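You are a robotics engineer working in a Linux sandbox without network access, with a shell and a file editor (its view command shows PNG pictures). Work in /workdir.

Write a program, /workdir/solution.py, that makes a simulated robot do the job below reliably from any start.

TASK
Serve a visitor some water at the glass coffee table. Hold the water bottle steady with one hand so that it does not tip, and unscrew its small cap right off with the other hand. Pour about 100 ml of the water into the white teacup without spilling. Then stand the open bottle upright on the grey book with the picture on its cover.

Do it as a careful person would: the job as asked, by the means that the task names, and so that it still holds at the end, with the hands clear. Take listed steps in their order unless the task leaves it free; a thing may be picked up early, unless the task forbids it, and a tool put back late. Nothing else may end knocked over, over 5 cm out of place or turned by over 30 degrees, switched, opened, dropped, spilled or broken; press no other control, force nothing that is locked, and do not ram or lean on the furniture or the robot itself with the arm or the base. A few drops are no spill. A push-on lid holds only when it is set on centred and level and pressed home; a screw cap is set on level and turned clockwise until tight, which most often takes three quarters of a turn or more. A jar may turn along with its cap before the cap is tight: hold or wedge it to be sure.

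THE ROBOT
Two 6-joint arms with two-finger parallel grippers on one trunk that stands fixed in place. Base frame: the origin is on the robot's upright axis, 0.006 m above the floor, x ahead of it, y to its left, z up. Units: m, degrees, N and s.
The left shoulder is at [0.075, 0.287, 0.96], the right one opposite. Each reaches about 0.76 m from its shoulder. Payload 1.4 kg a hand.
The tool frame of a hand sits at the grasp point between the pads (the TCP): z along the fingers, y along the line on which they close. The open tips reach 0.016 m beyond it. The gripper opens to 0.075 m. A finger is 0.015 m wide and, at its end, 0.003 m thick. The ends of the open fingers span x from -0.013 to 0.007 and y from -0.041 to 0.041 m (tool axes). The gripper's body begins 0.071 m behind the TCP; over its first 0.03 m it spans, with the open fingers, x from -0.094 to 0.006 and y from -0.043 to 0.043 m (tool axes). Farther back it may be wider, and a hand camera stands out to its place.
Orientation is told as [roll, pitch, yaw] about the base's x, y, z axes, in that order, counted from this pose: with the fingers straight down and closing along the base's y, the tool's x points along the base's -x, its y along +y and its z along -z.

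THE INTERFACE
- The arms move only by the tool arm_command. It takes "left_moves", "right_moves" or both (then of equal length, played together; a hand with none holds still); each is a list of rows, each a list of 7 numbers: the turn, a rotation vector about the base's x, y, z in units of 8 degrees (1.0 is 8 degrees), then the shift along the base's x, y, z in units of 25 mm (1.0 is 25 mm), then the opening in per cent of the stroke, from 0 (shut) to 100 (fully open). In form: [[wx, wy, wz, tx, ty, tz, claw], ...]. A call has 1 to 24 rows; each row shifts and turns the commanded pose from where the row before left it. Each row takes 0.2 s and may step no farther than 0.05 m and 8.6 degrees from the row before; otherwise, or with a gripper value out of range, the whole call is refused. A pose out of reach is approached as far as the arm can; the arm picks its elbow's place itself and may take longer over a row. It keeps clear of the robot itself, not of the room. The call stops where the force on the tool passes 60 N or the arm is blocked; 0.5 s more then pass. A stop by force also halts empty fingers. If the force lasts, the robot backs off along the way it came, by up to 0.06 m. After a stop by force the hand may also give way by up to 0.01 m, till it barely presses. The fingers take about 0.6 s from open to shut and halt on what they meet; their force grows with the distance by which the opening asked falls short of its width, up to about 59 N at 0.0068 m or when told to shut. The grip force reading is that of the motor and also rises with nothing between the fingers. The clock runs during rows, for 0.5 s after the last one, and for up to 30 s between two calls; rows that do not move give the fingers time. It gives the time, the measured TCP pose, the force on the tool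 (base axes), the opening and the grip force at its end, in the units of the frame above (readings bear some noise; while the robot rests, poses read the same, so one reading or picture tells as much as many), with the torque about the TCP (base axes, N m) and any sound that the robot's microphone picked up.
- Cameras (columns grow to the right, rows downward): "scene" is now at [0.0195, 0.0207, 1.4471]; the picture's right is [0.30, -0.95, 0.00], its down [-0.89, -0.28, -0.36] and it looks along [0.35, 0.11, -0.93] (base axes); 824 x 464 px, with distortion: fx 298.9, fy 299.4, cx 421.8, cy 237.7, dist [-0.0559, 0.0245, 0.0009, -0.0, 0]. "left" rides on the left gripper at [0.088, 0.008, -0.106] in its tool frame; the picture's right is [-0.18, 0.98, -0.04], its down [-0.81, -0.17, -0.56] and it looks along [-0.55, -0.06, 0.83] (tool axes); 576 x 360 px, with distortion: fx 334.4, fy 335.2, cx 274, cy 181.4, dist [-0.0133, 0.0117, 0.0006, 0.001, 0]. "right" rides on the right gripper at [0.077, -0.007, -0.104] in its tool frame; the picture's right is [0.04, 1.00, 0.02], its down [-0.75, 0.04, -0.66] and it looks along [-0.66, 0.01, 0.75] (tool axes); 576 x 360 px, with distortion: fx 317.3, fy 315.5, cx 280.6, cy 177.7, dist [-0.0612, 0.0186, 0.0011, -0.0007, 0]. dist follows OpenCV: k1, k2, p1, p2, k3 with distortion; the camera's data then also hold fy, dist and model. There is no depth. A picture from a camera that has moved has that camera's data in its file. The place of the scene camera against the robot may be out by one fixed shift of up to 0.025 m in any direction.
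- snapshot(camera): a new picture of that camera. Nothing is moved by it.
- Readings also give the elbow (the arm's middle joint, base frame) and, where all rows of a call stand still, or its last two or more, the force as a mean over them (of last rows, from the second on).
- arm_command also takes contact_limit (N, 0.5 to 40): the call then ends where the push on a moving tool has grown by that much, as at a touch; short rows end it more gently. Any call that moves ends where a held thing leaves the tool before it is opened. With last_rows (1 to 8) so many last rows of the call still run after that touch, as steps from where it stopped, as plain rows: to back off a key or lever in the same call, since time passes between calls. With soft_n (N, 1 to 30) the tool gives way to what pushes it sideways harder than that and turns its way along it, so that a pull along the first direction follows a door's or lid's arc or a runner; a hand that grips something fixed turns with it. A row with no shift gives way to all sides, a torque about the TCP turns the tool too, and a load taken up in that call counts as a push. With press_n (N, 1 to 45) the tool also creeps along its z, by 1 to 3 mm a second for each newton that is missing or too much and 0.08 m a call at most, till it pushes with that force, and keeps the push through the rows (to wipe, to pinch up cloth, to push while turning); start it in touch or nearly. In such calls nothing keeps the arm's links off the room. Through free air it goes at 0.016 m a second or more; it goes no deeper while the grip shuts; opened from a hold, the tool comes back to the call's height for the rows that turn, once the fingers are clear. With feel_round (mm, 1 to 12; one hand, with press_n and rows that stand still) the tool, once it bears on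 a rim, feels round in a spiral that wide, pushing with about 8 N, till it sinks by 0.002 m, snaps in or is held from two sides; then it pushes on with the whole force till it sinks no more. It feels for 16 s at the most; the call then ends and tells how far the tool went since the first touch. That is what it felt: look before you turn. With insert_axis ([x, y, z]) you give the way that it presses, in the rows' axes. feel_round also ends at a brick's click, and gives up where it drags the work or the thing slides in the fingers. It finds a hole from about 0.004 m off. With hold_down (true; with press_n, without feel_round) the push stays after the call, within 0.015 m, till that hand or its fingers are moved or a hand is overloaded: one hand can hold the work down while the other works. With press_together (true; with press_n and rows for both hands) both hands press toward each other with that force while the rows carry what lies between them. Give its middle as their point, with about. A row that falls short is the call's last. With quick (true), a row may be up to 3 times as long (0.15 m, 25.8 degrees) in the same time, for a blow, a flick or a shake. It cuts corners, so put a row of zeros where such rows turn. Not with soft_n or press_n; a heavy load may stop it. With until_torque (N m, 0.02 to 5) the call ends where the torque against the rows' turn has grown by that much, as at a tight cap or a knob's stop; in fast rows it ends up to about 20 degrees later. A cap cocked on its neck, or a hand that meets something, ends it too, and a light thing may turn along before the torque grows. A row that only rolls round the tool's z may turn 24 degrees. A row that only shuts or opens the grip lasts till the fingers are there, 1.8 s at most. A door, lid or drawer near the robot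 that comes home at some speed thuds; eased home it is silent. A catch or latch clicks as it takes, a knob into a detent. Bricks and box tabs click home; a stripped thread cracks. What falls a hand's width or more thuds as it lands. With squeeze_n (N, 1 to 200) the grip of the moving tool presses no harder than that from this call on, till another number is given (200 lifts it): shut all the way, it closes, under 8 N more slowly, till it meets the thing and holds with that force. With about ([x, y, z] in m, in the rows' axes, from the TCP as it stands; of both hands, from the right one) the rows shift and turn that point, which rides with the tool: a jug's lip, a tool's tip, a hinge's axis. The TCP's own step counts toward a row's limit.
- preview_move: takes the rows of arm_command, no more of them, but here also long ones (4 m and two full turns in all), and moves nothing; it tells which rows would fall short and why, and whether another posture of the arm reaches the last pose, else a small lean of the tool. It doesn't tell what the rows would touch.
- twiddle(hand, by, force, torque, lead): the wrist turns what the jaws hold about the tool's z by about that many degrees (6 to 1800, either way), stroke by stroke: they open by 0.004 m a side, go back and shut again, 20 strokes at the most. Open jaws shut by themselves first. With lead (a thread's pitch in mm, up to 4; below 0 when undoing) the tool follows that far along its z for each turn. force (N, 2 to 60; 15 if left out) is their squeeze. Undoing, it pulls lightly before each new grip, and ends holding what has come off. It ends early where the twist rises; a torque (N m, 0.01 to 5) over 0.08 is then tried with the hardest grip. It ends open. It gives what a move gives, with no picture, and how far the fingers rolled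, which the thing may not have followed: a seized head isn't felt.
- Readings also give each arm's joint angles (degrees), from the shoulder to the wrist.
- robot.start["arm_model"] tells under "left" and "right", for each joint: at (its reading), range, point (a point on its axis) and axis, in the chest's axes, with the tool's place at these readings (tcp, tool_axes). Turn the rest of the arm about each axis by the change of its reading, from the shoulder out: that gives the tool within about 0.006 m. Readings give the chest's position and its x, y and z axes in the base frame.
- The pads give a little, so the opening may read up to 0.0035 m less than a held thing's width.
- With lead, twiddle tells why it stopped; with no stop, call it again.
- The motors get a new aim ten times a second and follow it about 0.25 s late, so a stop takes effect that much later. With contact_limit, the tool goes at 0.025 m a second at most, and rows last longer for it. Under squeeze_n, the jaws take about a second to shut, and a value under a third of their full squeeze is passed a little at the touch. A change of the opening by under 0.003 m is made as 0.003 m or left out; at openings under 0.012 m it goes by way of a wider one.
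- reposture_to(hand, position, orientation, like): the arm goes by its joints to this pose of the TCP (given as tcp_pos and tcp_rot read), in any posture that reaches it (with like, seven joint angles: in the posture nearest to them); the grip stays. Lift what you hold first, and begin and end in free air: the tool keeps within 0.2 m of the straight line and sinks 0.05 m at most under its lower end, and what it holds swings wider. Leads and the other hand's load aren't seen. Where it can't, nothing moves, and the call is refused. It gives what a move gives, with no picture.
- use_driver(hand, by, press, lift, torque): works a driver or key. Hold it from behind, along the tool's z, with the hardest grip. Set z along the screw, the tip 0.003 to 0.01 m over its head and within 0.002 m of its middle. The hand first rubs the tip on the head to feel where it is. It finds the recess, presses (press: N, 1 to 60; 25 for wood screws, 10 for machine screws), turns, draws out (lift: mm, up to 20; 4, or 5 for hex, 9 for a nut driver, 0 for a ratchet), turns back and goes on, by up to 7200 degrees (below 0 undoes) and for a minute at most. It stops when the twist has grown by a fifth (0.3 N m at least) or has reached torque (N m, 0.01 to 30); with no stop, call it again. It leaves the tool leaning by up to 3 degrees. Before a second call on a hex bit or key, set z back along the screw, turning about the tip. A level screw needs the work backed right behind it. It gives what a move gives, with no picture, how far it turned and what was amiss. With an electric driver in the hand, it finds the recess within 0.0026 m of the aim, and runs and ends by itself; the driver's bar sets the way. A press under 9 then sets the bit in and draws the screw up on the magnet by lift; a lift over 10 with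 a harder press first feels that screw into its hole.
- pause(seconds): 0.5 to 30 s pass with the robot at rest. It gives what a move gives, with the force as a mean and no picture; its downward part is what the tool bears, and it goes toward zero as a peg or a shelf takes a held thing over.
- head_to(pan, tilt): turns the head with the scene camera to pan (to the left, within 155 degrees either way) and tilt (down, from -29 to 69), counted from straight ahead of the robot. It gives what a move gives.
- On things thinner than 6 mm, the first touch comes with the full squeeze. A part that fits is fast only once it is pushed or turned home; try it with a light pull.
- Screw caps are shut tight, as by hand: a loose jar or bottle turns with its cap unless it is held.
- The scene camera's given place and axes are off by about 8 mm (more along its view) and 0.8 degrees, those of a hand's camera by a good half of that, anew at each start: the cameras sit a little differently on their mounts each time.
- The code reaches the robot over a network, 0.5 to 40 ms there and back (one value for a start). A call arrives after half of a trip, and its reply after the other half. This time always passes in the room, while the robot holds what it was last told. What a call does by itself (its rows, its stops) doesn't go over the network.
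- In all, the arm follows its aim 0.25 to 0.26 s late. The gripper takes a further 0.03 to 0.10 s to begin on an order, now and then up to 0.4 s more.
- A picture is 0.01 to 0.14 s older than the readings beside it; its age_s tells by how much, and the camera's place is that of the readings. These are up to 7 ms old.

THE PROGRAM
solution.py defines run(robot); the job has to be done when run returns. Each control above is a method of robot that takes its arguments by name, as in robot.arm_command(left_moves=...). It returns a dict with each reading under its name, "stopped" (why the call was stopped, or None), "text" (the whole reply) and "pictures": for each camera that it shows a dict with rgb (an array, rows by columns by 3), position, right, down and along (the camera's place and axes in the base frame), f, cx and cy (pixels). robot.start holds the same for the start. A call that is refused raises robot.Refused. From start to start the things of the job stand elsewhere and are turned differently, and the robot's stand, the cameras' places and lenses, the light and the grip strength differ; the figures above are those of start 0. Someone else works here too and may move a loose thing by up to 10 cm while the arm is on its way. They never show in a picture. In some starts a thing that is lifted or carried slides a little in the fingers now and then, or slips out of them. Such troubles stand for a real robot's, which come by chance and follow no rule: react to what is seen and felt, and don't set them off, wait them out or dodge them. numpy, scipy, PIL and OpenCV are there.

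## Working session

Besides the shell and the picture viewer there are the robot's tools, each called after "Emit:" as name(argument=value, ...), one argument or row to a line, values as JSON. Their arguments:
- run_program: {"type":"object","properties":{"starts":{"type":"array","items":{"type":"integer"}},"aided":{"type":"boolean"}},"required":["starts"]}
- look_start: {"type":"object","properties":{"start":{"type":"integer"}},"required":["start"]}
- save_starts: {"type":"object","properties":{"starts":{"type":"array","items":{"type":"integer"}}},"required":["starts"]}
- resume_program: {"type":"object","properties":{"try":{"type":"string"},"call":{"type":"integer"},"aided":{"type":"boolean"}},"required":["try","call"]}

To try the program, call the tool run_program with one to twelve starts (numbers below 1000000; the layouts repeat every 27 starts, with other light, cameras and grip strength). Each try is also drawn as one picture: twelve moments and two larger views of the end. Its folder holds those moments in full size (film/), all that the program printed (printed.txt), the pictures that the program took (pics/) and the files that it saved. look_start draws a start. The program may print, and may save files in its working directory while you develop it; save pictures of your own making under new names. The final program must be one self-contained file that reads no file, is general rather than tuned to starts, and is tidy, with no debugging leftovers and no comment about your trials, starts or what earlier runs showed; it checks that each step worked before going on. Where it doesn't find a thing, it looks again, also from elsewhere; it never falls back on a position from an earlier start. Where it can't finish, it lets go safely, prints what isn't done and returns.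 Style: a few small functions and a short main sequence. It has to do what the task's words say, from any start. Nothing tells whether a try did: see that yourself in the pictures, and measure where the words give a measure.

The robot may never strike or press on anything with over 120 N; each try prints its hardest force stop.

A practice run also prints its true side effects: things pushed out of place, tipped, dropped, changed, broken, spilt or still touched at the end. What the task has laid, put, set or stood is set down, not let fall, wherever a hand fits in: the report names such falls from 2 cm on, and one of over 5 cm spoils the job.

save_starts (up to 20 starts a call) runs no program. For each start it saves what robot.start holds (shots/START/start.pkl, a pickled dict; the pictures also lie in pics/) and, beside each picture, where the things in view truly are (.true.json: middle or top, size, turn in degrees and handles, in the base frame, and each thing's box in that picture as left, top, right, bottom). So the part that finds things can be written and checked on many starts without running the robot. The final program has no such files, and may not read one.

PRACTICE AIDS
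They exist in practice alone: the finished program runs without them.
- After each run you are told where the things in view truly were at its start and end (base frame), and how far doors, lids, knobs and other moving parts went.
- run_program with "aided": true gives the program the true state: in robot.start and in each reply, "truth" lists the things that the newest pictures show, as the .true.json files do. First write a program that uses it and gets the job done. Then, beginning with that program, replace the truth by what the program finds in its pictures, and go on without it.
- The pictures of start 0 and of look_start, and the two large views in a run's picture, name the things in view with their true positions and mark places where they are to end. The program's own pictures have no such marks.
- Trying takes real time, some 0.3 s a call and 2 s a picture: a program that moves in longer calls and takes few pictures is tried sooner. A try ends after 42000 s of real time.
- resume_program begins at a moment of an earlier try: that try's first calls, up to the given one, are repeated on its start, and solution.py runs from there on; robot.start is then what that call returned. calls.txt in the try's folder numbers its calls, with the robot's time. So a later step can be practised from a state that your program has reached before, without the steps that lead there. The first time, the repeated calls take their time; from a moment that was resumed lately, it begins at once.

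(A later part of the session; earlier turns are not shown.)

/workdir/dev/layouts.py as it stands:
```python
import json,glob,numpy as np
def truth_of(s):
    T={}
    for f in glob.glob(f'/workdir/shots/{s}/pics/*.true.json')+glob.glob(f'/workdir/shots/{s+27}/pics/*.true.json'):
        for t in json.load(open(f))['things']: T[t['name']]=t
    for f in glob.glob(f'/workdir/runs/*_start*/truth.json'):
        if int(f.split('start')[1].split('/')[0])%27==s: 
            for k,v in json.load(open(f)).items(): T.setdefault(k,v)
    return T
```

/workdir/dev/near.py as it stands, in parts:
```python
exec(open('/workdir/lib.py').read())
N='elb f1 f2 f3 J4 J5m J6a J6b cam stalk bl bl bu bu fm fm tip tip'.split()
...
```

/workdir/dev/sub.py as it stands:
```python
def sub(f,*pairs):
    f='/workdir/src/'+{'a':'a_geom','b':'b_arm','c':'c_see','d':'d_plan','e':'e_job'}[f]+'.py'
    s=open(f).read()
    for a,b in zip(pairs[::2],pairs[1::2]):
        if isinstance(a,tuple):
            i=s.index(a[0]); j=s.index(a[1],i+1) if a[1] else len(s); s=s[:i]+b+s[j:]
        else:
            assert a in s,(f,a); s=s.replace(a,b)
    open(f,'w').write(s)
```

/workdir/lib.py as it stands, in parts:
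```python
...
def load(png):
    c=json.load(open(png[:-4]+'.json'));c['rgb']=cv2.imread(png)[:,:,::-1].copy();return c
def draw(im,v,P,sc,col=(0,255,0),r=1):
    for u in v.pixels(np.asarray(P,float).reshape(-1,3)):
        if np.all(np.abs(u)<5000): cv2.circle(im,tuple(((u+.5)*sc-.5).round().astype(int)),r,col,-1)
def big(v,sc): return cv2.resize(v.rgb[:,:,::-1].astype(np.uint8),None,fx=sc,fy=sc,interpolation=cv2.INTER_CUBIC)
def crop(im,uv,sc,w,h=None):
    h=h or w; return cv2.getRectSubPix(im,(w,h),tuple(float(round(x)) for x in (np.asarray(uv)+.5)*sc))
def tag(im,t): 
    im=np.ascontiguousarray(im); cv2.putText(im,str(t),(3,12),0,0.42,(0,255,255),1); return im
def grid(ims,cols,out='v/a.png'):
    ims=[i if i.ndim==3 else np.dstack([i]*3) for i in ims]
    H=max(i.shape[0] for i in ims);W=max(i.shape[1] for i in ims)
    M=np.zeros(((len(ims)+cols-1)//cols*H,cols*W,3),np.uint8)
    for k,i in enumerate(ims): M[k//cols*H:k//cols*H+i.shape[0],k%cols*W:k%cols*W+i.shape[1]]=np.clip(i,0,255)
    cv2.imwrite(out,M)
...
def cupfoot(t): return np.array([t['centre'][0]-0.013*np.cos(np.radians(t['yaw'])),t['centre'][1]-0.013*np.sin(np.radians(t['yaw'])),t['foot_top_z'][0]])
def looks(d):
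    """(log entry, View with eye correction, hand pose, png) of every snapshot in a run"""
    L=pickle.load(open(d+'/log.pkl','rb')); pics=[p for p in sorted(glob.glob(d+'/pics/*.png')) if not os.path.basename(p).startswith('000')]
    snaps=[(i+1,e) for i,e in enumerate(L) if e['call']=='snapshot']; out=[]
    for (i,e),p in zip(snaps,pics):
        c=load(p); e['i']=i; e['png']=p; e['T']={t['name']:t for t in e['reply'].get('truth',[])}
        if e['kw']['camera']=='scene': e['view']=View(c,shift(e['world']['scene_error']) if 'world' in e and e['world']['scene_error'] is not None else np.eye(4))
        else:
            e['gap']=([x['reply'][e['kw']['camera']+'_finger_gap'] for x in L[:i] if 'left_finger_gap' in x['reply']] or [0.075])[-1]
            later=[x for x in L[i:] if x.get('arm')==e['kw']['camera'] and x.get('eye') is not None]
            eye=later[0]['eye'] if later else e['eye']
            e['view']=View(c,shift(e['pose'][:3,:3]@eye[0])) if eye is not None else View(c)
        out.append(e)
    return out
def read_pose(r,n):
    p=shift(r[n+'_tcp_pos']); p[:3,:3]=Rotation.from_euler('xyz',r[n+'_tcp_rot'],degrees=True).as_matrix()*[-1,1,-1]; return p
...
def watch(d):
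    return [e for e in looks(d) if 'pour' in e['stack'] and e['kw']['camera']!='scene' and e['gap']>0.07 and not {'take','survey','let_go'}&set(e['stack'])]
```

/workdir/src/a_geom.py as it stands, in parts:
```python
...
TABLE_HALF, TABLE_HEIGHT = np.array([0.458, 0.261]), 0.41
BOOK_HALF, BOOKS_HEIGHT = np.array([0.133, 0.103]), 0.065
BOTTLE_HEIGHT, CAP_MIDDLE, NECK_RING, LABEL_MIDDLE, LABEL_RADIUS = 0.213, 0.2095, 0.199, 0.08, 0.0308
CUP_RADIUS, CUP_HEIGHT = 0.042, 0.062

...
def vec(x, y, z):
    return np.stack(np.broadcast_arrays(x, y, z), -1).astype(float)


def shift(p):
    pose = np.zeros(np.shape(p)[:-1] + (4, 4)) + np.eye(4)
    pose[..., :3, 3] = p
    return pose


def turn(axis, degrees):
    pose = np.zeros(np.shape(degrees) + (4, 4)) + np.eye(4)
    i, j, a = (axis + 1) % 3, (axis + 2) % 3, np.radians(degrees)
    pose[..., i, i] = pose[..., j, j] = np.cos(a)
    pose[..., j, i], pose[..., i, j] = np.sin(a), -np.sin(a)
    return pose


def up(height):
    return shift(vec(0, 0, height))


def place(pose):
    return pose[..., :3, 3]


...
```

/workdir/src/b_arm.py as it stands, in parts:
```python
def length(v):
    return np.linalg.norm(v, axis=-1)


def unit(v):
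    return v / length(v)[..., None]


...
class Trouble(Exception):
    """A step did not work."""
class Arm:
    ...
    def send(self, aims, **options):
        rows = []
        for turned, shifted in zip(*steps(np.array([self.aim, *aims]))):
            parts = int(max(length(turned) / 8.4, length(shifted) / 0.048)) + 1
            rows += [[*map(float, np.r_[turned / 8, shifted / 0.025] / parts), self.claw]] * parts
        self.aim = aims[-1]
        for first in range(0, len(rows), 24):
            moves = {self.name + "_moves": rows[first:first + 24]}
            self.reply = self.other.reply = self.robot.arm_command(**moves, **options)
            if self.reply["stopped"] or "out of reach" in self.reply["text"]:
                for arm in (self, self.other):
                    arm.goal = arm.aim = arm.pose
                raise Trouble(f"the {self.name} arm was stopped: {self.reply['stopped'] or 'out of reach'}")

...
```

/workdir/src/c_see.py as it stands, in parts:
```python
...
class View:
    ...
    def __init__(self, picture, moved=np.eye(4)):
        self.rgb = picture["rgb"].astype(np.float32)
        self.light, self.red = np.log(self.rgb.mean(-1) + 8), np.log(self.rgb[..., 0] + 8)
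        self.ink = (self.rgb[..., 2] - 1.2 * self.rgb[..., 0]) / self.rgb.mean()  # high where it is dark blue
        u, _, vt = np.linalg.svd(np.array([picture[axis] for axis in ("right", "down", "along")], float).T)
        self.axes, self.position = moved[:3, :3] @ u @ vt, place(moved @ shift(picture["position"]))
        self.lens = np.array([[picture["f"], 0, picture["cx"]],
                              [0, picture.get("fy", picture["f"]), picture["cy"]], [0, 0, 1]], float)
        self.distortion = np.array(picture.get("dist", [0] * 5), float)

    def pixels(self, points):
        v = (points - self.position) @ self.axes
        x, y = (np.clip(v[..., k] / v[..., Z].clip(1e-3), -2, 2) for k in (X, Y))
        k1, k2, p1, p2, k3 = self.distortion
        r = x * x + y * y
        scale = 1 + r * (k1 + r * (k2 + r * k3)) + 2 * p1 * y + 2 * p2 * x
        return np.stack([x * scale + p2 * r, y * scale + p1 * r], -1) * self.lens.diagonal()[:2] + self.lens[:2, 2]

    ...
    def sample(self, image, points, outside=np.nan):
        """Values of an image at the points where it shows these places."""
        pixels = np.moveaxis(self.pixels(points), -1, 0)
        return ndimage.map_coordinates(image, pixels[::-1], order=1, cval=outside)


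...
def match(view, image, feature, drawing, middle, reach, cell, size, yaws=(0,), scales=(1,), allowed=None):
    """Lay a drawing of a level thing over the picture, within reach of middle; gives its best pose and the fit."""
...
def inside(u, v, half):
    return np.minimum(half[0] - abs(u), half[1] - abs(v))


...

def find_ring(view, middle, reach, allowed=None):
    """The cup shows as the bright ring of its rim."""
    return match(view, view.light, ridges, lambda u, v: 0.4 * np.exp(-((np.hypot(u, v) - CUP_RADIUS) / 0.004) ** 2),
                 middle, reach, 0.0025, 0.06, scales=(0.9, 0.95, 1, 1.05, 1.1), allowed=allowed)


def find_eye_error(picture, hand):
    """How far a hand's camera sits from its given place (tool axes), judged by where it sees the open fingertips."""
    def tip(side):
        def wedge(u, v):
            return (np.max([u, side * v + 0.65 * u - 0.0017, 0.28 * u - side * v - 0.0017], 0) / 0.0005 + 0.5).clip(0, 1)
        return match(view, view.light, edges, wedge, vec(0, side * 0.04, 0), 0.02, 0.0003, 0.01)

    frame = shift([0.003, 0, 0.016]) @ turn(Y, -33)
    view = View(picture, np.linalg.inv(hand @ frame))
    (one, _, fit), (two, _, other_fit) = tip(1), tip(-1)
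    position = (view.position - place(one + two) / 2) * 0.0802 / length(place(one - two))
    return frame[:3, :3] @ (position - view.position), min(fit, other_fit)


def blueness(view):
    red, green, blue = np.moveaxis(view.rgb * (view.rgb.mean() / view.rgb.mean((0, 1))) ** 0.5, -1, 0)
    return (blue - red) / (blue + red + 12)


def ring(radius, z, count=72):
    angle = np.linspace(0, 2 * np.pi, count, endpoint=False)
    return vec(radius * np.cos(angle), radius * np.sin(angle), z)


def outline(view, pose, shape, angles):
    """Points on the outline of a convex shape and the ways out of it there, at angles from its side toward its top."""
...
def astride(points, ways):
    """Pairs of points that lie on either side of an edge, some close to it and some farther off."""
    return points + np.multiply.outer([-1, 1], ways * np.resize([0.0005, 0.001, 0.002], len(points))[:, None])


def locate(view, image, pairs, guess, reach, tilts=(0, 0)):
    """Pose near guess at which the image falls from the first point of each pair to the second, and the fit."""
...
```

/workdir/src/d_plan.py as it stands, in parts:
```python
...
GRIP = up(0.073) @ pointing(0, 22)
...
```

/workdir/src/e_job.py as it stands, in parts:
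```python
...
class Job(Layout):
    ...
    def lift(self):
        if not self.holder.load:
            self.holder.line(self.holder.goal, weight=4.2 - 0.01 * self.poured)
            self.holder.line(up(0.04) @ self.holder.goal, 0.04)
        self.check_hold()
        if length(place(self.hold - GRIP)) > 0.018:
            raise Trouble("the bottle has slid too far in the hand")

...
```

View /workdir/v/a.png

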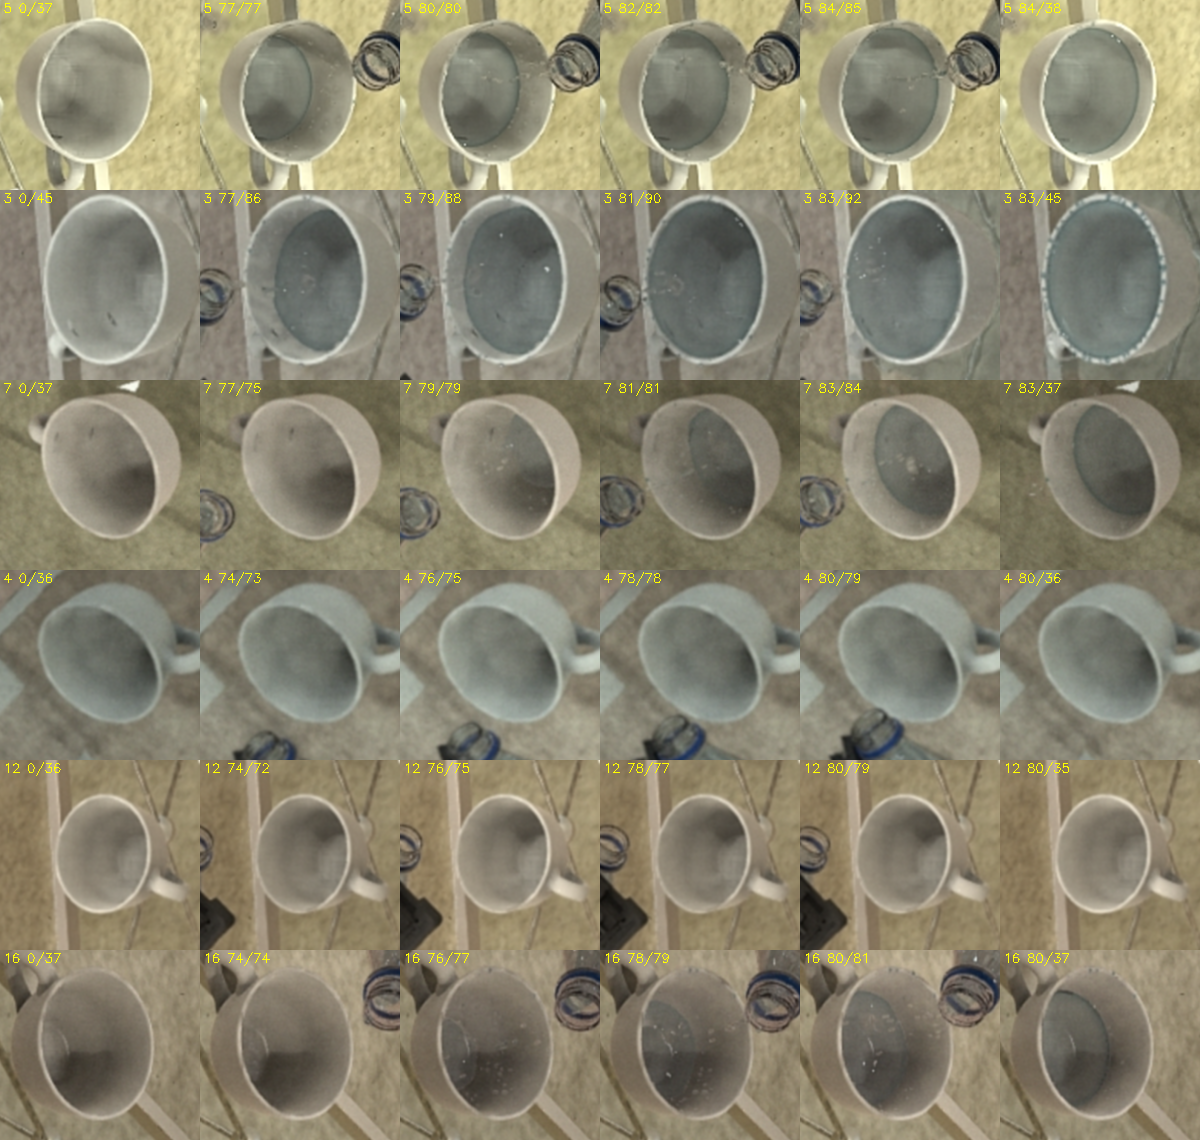

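```bash
cd /workdir && cat > /tmp/ed.py <<'EOF'
exec(open('dev/sub.py').read())
sub('a','BOOK_HALF, BOOKS_HEIGHT = np.array([0.133, 0.103]), 0.065','BOOK_HALF, LOWER_BOOK_HALF, BOOKS_HEIGHT = np.array([0.133, 0.103]), np.array([0.16, 0.128]), 0.065',
'CUP_RADIUS, CUP_HEIGHT = 0.042, 0.062','CUP_RADIUS, CUP_HEIGHT = 0.0415, 0.062')
sub('c',('def find_ring','def find_eye_error'),'''def find_lower_book(view, book):
    """The black book shows as a dark rectangle that sticks out from under the grey one."""
    return match(view, view.light, edges, lambda u, v: -(inside(u, v, LOWER_BOOK_HALF) / 0.005 + 0.5).clip(0, 1),
                 place(book @ up(-0.03)), 0.06, 0.006, 0.24, range(0, 180, 4), (0.95, 1.02, 1.09))[0]


def find_rim(view, guess, reach, tilts=(0, 0)):
    """Pose of the cup's rim, a thin ring that is brighter than what lies on either side of it, and the fit."""
    width = max(0.0022, 1.5 * length(place(guess) - view.position) / view.lens[0, 0])
    pairs = np.array([np.r_[ring(CUP_RADIUS - aside, 0, 90), ring(CUP_RADIUS + aside, 0, 55)] for aside in (0, width)])
    return locate(view, 12 * ndimage.gaussian_filter(view.light, 0.6), pairs, guess, reach, tilts)


def find_cup(view, middle, reach, tilts=(0, 0)):
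    """Pose of the cup's rim within reach of middle, or None; the likeliest bright rings are tried in turn."""
    tried = []
    for _ in range(3):
        pose, scale, _ = match(view, view.light, ridges,
                               lambda u, v: 0.4 * np.exp(-((np.hypot(u, v) - CUP_RADIUS) / 0.004) ** 2),
                               middle, reach, 0.0025, 0.06, scales=(0.9, 0.95, 1, 1.05, 1.1),
                               allowed=lambda points: np.all([length(points - one) > 0.02 for one in tried], 0))
        tried.append(place(pose))
        rim, fit = find_rim(view, shift(view.position + (place(pose) - view.position) / scale), 0.02, tilts)
        note("rim fit", round(fit, 2), place(rim))
        if fit > 0.66:
            return rim


def find_open_bottle(view, guess):
    """Foot of the open bottle, seen from above: the ring on its neck and the label's edges show as dark blue arcs."""
    arcs = np.r_[ring(0.015, NECK_RING, 24), ring(LABEL_RADIUS, 0.111, 24), ring(LABEL_RADIUS, 0.065, 24)]
    arcs = arcs[arcs[:, :2] @ (view.position - guess)[:2] > 0]
    feet = guess + vec(*np.mgrid[-0.14:0.14:0.002, -0.14:0.14:0.002].reshape(2, -1), 0)
    lines = np.tanh((view.ink - ndimage.median_filter(view.ink, 7)) / 0.04)
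    fit = view.sample(lines, feet[:, None] + arcs, 0).mean(-1)
    note("open bottle", fit.max(), feet[fit.argmax()] - guess)
    if fit.max() < 0.45:
        raise Trouble("the open bottle is not in sight")
    return feet[fit.argmax()]


''')
EOF
python /tmp/ed.py; cat > t11.py <<'EOF'
exec(open('lib.py').read())
def note(*a): pass
for d in ['018_start5','020_start5','021_start3','024_start3','021_start7','024_start16','024_start4','024_start12']:
    W=watch('runs/'+d); rim=find_cup(W[0]['view'],W[0]['world']['cup']+[0,0,CUP_HEIGHT],0.15,(8,8))
    if rim is None: print(d,'none'); continue
    o=[]; P=[]
    for e in W:
        v=e['view']; r2,f=find_rim(v,rim,0.004,(2,2)); eye=place(np.linalg.inv(r2)@shift(v.position)); P.append([np.degrees(np.arcsin(unit(eye)[2])),length(eye)*1e3,f])
        az=np.degrees(np.arctan2(-eye[1],-eye[0]))+np.linspace(-110,110,90)
        R,H=np.mgrid[0.018:0.042:0.00025,-0.058:-0.003:0.00025]
        tint=ndimage.gaussian_filter(np.log(v.rgb[...,1:].mean(-1)+8)*2-3*v.red,0.5)
        def pts(R,H): return vec(R[...,None]*np.cos(np.radians(az)),R[...,None]*np.sin(np.radians(az)),H[...,None])
        p=pts(R,H); cross=p+(eye-p)*(-p[...,2:]/(eye[2]-p[...,2:])); vis=length(cross[...,:2])<0.037
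        a,b=(v.sample(tint,pts(R+k,H)@r2[:3,:3].T+place(r2)) for k in (-0.0008,0.0008))
        S=(np.tanh((a-b)/0.15)*vis).sum(-1)/90; k=S.argmax()
        if S.max()>0.12: o.append(f"({H.flat[k]*1e3:.1f},{R.flat[k]*1e3:.1f}) {S.max():.2f}")
    P=np.array(P); print(d,'el,dist,fit',P.mean(0).round(2),P.std(0).round(2),'tilt',np.degrees(np.arccos(rim[2,2])).round(1),'\n   ',*o)
EOF
python t11.py
```

```text
018_start5 el,dist,fit [ 50.53 296.88   0.88] [0.34 0.5  0.05] tilt 3.7 
    (-14.8,34.5) 0.18 (-12.5,34.5) 0.18 (-12.3,35.0) 0.18 (-12.0,34.2) 0.22 (-12.5,34.2) 0.21 (-11.0,34.8) 0.20 (-12.0,34.5) 0.21 (-11.0,34.5) 0.21 (-9.5,34.2) 0.20 (-11.3,34.5) 0.21 (-11.8,34.5) 0.19 (-11.5,34.5) 0.19
020_start5 el,dist,fit [ 53.31 345.5    0.83] [0.6  2.9  0.08] tilt 1.1 
    (-11.5,34.8) 0.25 (-14.5,34.0) 0.26 (-13.0,34.2) 0.30 (-16.8,33.0) 0.33 (-35.2,35.5) 0.38 (-28.2,37.5) 0.46 (-15.0,33.5) 0.48 (-8.0,36.8) 0.61 (-9.3,37.0) 0.77
021_start3 el,dist,fit [ 50.36 363.71   0.94] [0.6  1.53 0.02] tilt 3.4 
    (-12.0,34.2) 0.20 (-10.3,34.5) 0.21 (-10.3,34.5) 0.20 (-48.2,22.5) 0.22 (-27.5,35.5) 0.33 (-18.5,36.2) 0.59 (-12.0,38.0) 0.64 (-3.3,39.5) 0.15
024_start3 el,dist,fit [ 50.49 364.76   0.92] [0.37 1.12 0.06] tilt 3.5 
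    (-9.8,34.8) 0.22 (-9.8,34.8) 0.23 (-14.0,34.2) 0.23 (-12.0,34.0) 0.23 (-12.0,34.0) 0.21 (-13.0,27.0) 0.23 (-39.5,24.0) 0.41 (-28.0,33.5) 0.34 (-32.0,35.0) 0.63
021_start7 el,dist,fit [ 48.39 306.84   0.9 ] [0.25 1.05 0.02] tilt 2.0 
    (-11.0,34.2) 0.20 (-17.8,33.2) 0.20 (-11.3,34.2) 0.20 (-18.3,32.5) 0.19 (-9.5,34.8) 0.21 (-7.2,25.5) 0.18 (-12.0,25.8) 0.23 (-39.3,36.0) 0.42 (-21.5,35.5) 0.67 (-21.5,35.2) 0.73
024_start16 el,dist,fit [ 49.8  334.96   0.84] [0.71 2.49 0.06] tilt 2.4 
    (-14.0,33.2) 0.25 (-9.5,33.5) 0.25 (-6.0,33.5) 0.23 (-11.0,34.5) 0.23 (-13.3,34.0) 0.24 (-11.3,33.5) 0.27 (-44.0,34.0) 0.32 (-33.0,34.0) 0.45 (-30.8,35.0) 0.61
024_start4 el,dist,fit [ 45.79 381.66   0.8 ] [0.15 0.5  0.02] tilt 1.8 
    (-10.3,34.0) 0.17 (-10.3,33.8) 0.21 (-11.0,33.5) 0.19 (-7.8,34.8) 0.16 (-9.8,34.0) 0.20 (-11.5,33.2) 0.17 (-9.0,34.2) 0.20 (-10.3,33.8) 0.20 (-13.0,34.0) 0.18
024_start12 el,dist,fit [ 55.69 387.41   0.89] [0.24 0.65 0.03] tilt 2.5 
    (-13.0,34.5) 0.21 (-7.8,35.8) 0.22 (-13.0,34.5) 0.24 (-13.3,34.5) 0.24 (-13.0,34.5) 0.24 (-15.0,34.0) 0.24 (-9.0,35.5) 0.25 (-12.3,34.8) 0.25 (-11.8,34.8) 0.21
```

```bash
cd /workdir && cat > /tmp/v.py <<'EOF'
exec(open('lib.py').read())
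def note(*a): pass
R=[[],[],[]]
for d,ks in [('020_start5',(-5,-3)),('024_start3',(-3,-2)),('021_start7',(-3,)),('024_start16',(-2,))]:
    W=watch('runs/'+d); rim=find_cup(W[0]['view'],W[0]['world']['cup']+[0,0,CUP_HEIGHT],0.15,(8,8))
    v0=W[2]['view']; ray=unit(place(rim)-v0.position); ac=unit(np.cross(ray,rim[:3,2])); dn=np.cross(ray,ac); g=np.arange(-100,100)*0.0005
    P=place(rim)+g[:,None,None]*dn+g[None,:,None]*ac
    def rect(v): return np.dstack([v.sample(v.rgb[...,k],P,0) for k in range(3)])
    for k in ks:
        a,b=rect(W[k]['view']),rect(v0); D=np.log(a+8)-np.log(b+8)
        R[0].append(tag((a[...,::-1]*1.3).clip(0,255).astype(np.uint8),d)); R[1].append(128+900*(D[...,1:].mean(-1)-D[...,0])); R[2].append(128-350*D[...,0])
grid(sum(R,[]),6)
EOF
python /tmp/v.py
```

```text
(no output)
```

View /workdir/v/a.png

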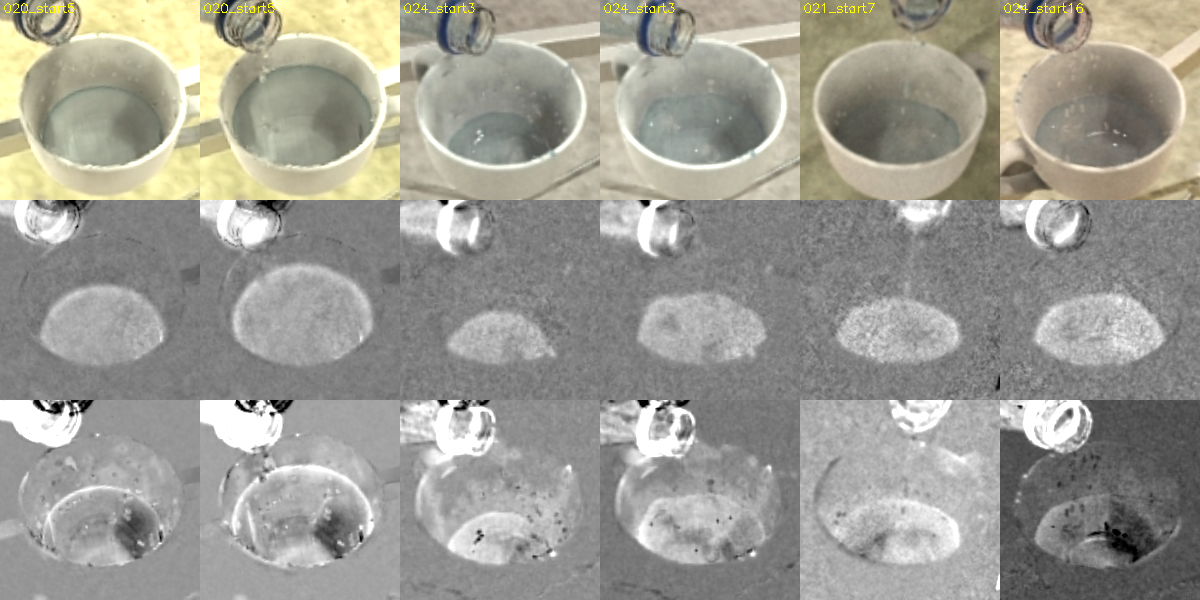

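```bash
cd /workdir && cat > t11.py <<'EOF'
exec(open('lib.py').read())
def note(*a): pass
for d in ['020_start5','021_start3','024_start3','021_start7','024_start16']:
    W=watch('runs/'+d); rim=find_cup(W[0]['view'],W[0]['world']['cup']+[0,0,CUP_HEIGHT],0.15,(8,8)); rim=find_rim(W[0]['view'],rim,0.004,(2,2))[0]
    o=[]; g=np.mgrid[-0.04:0.04:0.0008,-0.04:0.04:0.0008].reshape(2,-1); P=vec(*g,0); P=P[length(P)<0.039]
    eye=place(np.linalg.inv(rim)@shift(W[0]['view'].position))
    def tint(v): return v.sample(np.log((v.rgb[...,1:].mean(-1)+1)/(v.rgb[...,0]+1)),place(rim@shift(P)))
    t0=tint(W[0]['view'])
    for e in W[1:]:
        t=tint(e['view'])-t0; t=t.clip(np.median(t)-0.1,np.median(t)+0.1); t-=t.mean(); B=(0,)
        for h in np.arange(-0.058,-0.002,0.00025):
            r=length((P+(P-eye)*(-h/eye[2]))[:,:2]); k=np.argsort(r); n=np.arange(1,len(r)); c=np.cumsum(t[k])[:-1]; S=c/np.sqrt(n*(len(r)-n)); i=S.argmax()
            B=max(B,(S[i],h,r[k][i],c[i]*len(r)/(n[i]*(len(r)-n[i]))))
        if B[0]>0.008: o.append(f"({B[1]*1e3:.1f},{B[2]*1e3:.1f}) {B[3]:.3f}")
    print(d,*o)
e=[e for e in looks('runs/024_start9') if 'sight' in e['stack']]; f=[e for e in looks('runs/024_start1') if 'sight' in e['stack']]
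grid([crop(big(x['view'],3),x['view'].pixels(x['world']['cup']+[0,0,0.03]),3,560,400)[::-1,::-1] for x in (e[2],f[1])],2)
EOF
python t11.py
```

```text
020_start5 (-27.0,30.3) 0.043 (-27.7,32.4) 0.049 (-22.2,36.1) 0.048 (-14.5,37.1) 0.046 (-5.2,37.7) 0.040 (-7.0,38.0) 0.044
021_start3 (-50.0,25.1) 0.038 (-32.7,36.9) 0.051 (-18.7,37.6) 0.057 (-11.2,38.9) 0.058
024_start3 (-44.2,28.6) 0.054 (-35.2,36.7) 0.051 (-31.7,36.6) 0.059
021_start7 (-52.0,29.5) 0.045 (-39.0,37.2) 0.057 (-21.0,36.0) 0.061 (-22.2,37.1) 0.060
024_start16 (-55.8,26.3) 0.035 (-41.7,31.5) 0.061 (-35.2,35.9) 0.062 (-33.5,37.0) 0.065
```

View /workdir/v/a.png

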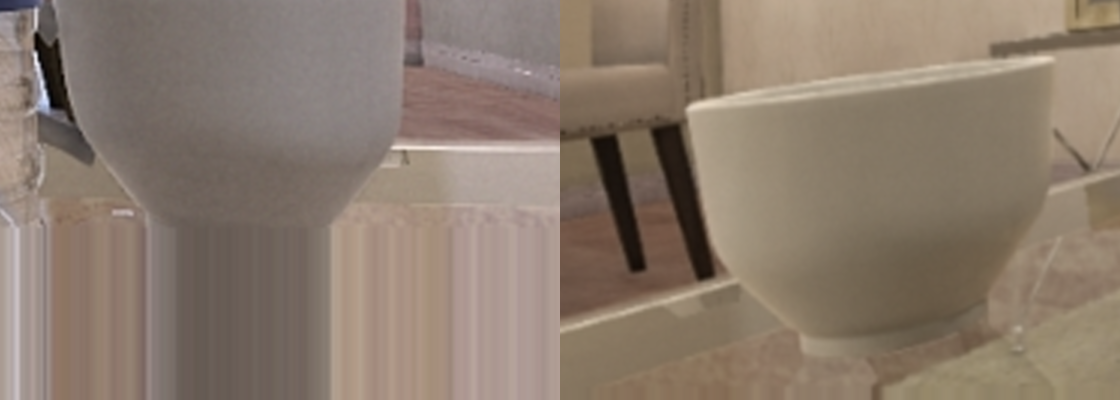

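```bash
cd /workdir && cat > /tmp/ed.py <<'EOF'
exec(open('dev/sub.py').read())
sub('a','CUP_RADIUS, CUP_HEIGHT = 0.0415, 0.062\n','''CUP_RADIUS, CUP_HEIGHT = 0.0415, 0.062
CUP_INSIDE = np.array([[0, 10, 20, 32, 38, 44, 50, 55, 57], [39.5, 38.7, 37.8, 36.7, 35.5, 32, 26, 18, 0]]) / 1000  # depth, radius
''')
open('src/c_see.py','a').write('''

def find_neck(view, guess, reach):
    """Pose of the open bottle, from the blue ring round its neck, and the fit."""
    eye = unit(place(np.linalg.inv(guess) @ shift(view.position)) * [1, 1, 0])
    near = ring(0.0155, NECK_RING, 80)
    near = near[near @ eye > 0.002]
    ends = outline(view, guess, ring(0.0157, NECK_RING), [0, 180] * 12)
    pairs = np.concatenate([astride(*ends), [near, near + vec(0, 0, np.resize([0.004, -0.004], len(near)))]], 1)
    return locate(view, 6 * blueness(view), pairs, guess, reach)


def water_in(view, rim):
    """Millilitres in the cup: below the waterline its far wall looks bluer than above it."""
    depths = np.arange(0.057, 0.003, -0.0004)[:, None]
    radii = np.interp(depths, *CUP_INSIDE)
    wall, eye = ring(radii, -depths, 150), place(np.linalg.inv(rim) @ shift(view.position))
    mouth = wall + (eye - wall) * (depths / (eye[Z] + depths))[..., None]
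    shown = (length(mouth) < 0.038) & (wall[..., :2] @ eye[:2] < 0)
    rows = shown.sum(1) > 12
    tint = np.nanmedian(np.where(shown, view.sample(view.tint, place(rim @ shift(wall))), np.nan)[rows], 1)
    rise = np.array([tint[max(0, k - 14):k].mean() - tint[k:k + 14].mean() for k in range(6, len(tint) - 6)])
    volumes = np.cumsum(np.pi * radii ** 2 * 400)[rows][6:-6]
    note("water", round(rise.max(), 3), round(volumes[rise.argmax()]))
    return np.average(volumes, weights=(rise - 0.75 * rise.max()).clip(0)) if rise.max() > 0.022 else 0
''')
sub('c','''        self.ink = ''','''        self.tint = np.log((self.rgb[..., 1:].mean(-1) + 1) / (self.rgb[..., 0] + 1))
        self.ink = ''')
EOF
python /tmp/ed.py; cat > t12.py <<'EOF'
exec(open('lib.py').read())
N=[]
def note(*a): N.append(a)
ims=[]
for d in sys.argv[1:] or ['018_start5','020_start5','021_start3','024_start3','021_start7','024_start16','024_start4','024_start12']:
    W=watch('runs/'+d); rim=find_cup(W[0]['view'],W[0]['world']['cup']+[0,0,CUP_HEIGHT],0.15,(8,8)); rim=find_rim(W[0]['view'],rim,0.004,(2,2))[0]
    o=[]
    for e in W:
        V=water_in(e['view'],rim); o.append(f"{V:.0f}/{N[-1][1]*1e3:.0f}")
    print(d,*o); E=[];F=[]
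    for e in W[1:-1]:
        v=e['view']; g=e['other']@np.linalg.inv(GRIP if d>'024' else up(.007)@GRIP); p,f=find_neck(v,g,0.045); t=e['T']['water bottle']; a=np.radians(t['tilt'])
        neck=np.array(t['centre'])+(NECK_RING-0.1065)*np.r_[unit(g[:2,2])*np.sin(a),np.cos(a)]; cup=cupfoot(truth_of(int(d[9:])%27)['teacup'])+[0,0,CUP_HEIGHT]
        est=rim[:3,:3].T@(place(p@up(NECK_RING))-place(rim)); ray=unit(place(p@up(NECK_RING))-v.position); err=est-(neck-cup); bel=place(g@up(NECK_RING))-e['world']['cup']-[0,0,CUP_HEIGHT]-(neck-cup)
        E.append([err@ray,length(err-ray*(err@ray)),bel@ray,length(bel-ray*(bel@ray))]); F.append(f)
        if e is W[2] or e is W[-2]:
            im=big(v,4); draw(im,v,place(p@shift(np.r_[ring(.0157,NECK_RING,20),ring(.012,BOTTLE_HEIGHT,12)])),4); ims.append(tag(crop(im,v.pixels(place(p@up(0.205))),4,190),d))
    E=np.array(E)*1e3; print('    along ray',E[:,0].round(),'aside',E[:,1].round(),'| belief along',E[:,2].mean().round(),'aside',E[:,3].mean().round(),'fit',np.round([min(F),max(F)],2))
grid(ims,6)
EOF
python t12.py
```

```text
018_start5 0/5 0/5 0/7 0/6 0/9 0/11 0/12 0/11 0/11 0/10 0/10 0/5
    along ray [-57. -51.  -1. -26.  16.  17.  22.  24.  25.  30.] aside [ 70.  51.  24.  59.  48. 132. 132. 132. 132. 131.] | belief along -35.0 aside 54.0 fit [0.21 0.34]
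020_start5 0/5 0/7 0/15 47/42 65/50 100/61 138/54 181/49 179/47
    along ray [ 3. 29. 36. 40. 49. 46. 44.] aside [4. 3. 0. 2. 1. 1. 1.] | belief along 4.0 aside 6.0 fit [0.69 0.78]
021_start3 0/6 0/6 0/9 8/34 65/54 124/60 165/58 0/12 0/14 0/9
    along ray [28. 66. 60. 61. 67. 61. 69. 65.] aside [10.  9.  9.  9.  9.  9.  9.  9.] | belief along -9.0 aside 8.0 fit [0.56 0.64]
024_start3 0/8 0/8 0/8 0/6 0/6 0/6 19/56 57/43 70/71
    along ray [ 9. 15. 22. 27. 21. 21. 26.] aside [5. 4. 4. 5. 4. 4. 5.] | belief along -12.0 aside 9.0 fit [0.77 0.84]
021_start7 0/7 0/5 0/6 0/7 0/7 0/4 10/38 48/48 105/52 108/67
    along ray [ 2. 17. 11. 10. 10. 14. 13. 14.] aside [2. 2. 2. 2. 2. 2. 2. 1.] | belief along -10.0 aside 4.0 fit [0.34 0.67]
024_start16 2/26 0/22 0/12 0/17 0/18 4/38 27/53 57/59 66/67
    along ray [ 6.  4.  8. -1.  9. 12. 11.] aside [1. 1. 1. 2. 1. 1. 1.] | belief along 5.0 aside 6.0 fit [0.75 0.79]
024_start4 0/2 0/0 0/-1 0/-2 0/-0 0/-0 0/-1 0/-0 0/1
    along ray [  2.  10.  -8.  -7.  -6. -10.  -2.] aside [3. 2. 4. 4. 4. 4. 3.] | belief along -2.0 aside 6.0 fit [0.76 0.85]
024_start12 2/23 0/21 2/23 0/21 0/22 0/21 0/21 2/24 0/20
    along ray [11.  9. 11. 18. 14. 35. 27.] aside [4. 4. 3. 3. 4. 3. 3.] | belief along 11.0 aside 18.0 fit [0.63 0.68]
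```

View /workdir/v/a.png

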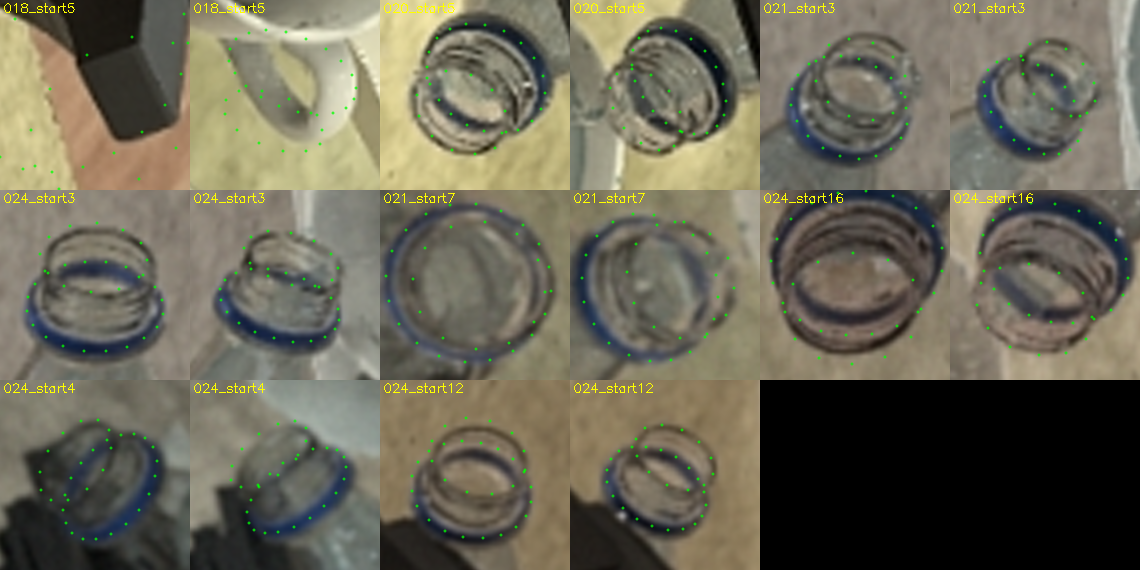

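```bash
cd /workdir && cat > dev/slip.py <<'EOF'
exec(open('/workdir/lib.py').read())
for d in sys.argv[1:]:
    L=pickle.load(open(d+'/log.pkl','rb')); h=None; o=[]; last=None; t0=None; air=0; prev=None
    for i,e in enumerate(L):
        r=e['reply']; T={t['name']:t for t in r.get('truth',[])}
        if e['call']!='arm_command' or 'water bottle' not in T: continue
        if e['load']>0.1:
            p=read_pose(r,e['arm']); f=p@np.linalg.inv(GRIP); t=T['water bottle']
            cur=np.r_[place(np.linalg.inv(f@up(.1065))@shift(t['centre']))*1e3,t['tilt']-np.degrees(np.arccos(f[2,2]))]
            if last is None: o.append(f"|lift@{r['clock']:.0f}"); h=e['arm']
            elif length(cur[:3]-last[:3])>6 or abs(cur[3]-last[3])>4: o.append(f"{i+1}@{prev:.0f}-{r['clock']:.0f}:t{t['tilt']}{(cur-last).round().astype(int).tolist()}".replace(' ',''))
            last=cur; prev=r['clock']
        elif last is not None and e['arm']==h: o.append(f"down@{prev:.0f}"); last=None
    print(d[5:],' '.join(o))
EOF
python dev/slip.py runs/018_* runs/020_* runs/021_* runs/024_*
```

```text
018_start12 |lift@46 24@47-52:t4[-7,-5,-5,1] down@55
018_start16 
018_start3 |lift@47 26@48-54:t10[6,-2,-4,4] down@61 |lift@142 117@218-236:t23[-3,1,2,-4] 118@236-239:t2[-2,1,0,-5] 123@241-243:t1[0,-1,1,-4] down@243
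018_start5 |lift@125 67@125-128:t3[-4,-2,-29,3] 73@137-150:t28[7,2,-1,-22] 107@203-221:t21[6,-4,3,21] 108@221-224:t27[0,0,1,22] down@226
020_start12 
020_start16 
020_start3 
020_start5 |lift@138 113@199-216:t13[-1,-2,10,0] down@232 |lift@272 157@272-280:t5[3,10,10,0] down@291
021_start0 
021_start1 |lift@50 25@50-52:t0[-7,0,-48,-1] 27@52-59:t5[-7,-3,-4,4] 30@60-62:t2[-1,0,0,-5]
021_start12 |lift@50 28@52-59:t3[-8,2,5,4] down@72
021_start16 |lift@145 81@145-147:t2[-46,0,-67,-4]
021_start3 |lift@48 26@50-56:t3[6,2,-3,2] down@66 |lift@164 down@268
021_start4 |lift@46 27@48-54:t2[-6,1,5,2] down@67
021_start7 |lift@51 27@51-53:t1[-2,0,-6,2] down@72 |lift@168 104@170-175:t37[-2,3,0,11] 146@248-251:t3[-4,0,3,-8] down@261
021_start9 
024_start1 |lift@51 24@51-54:t1[-7,1,-46,1] down@61 |lift@121 63@123-130:t4[-9,-2,-5,2] down@142
024_start12 |lift@48 25@50-56:t4[-5,1,4,2] down@70 |lift@177 108@179-186:t33[12,-13,9,4] 141@234-242:t35[7,-3,-9,0] 146@242-260:t4[-13,16,-15,-2] down@274 |lift@314 down@343
024_start16 |lift@46 down@62 |lift@208 130@210-217:t37[0,-10,3,1] 168@275-295:t9[-2,6,-8,1] down@307 |lift@349 down@374
024_start3 |lift@49 27@51-58:t3[5,3,-5,2] down@69 |lift@165 98@167-174:t38[-1,-2,3,6] 137@232-253:t21[-5,1,4,-5] down@272
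024_start4 |lift@46 27@49-56:t3[6,3,6,3] down@69 |lift@159 90@161-168:t10[-7,-1,-1,5] down@186 |lift@324 190@326-331:t36[0,8,-1,-2] 228@383-398:t2[2,-3,6,2] down@415
024_start9 |lift@50 25@53-58:t2[-4,0,-48,0] down@58 |lift@438 232@438-440:t1[-6,0,-39,0] down@447
```

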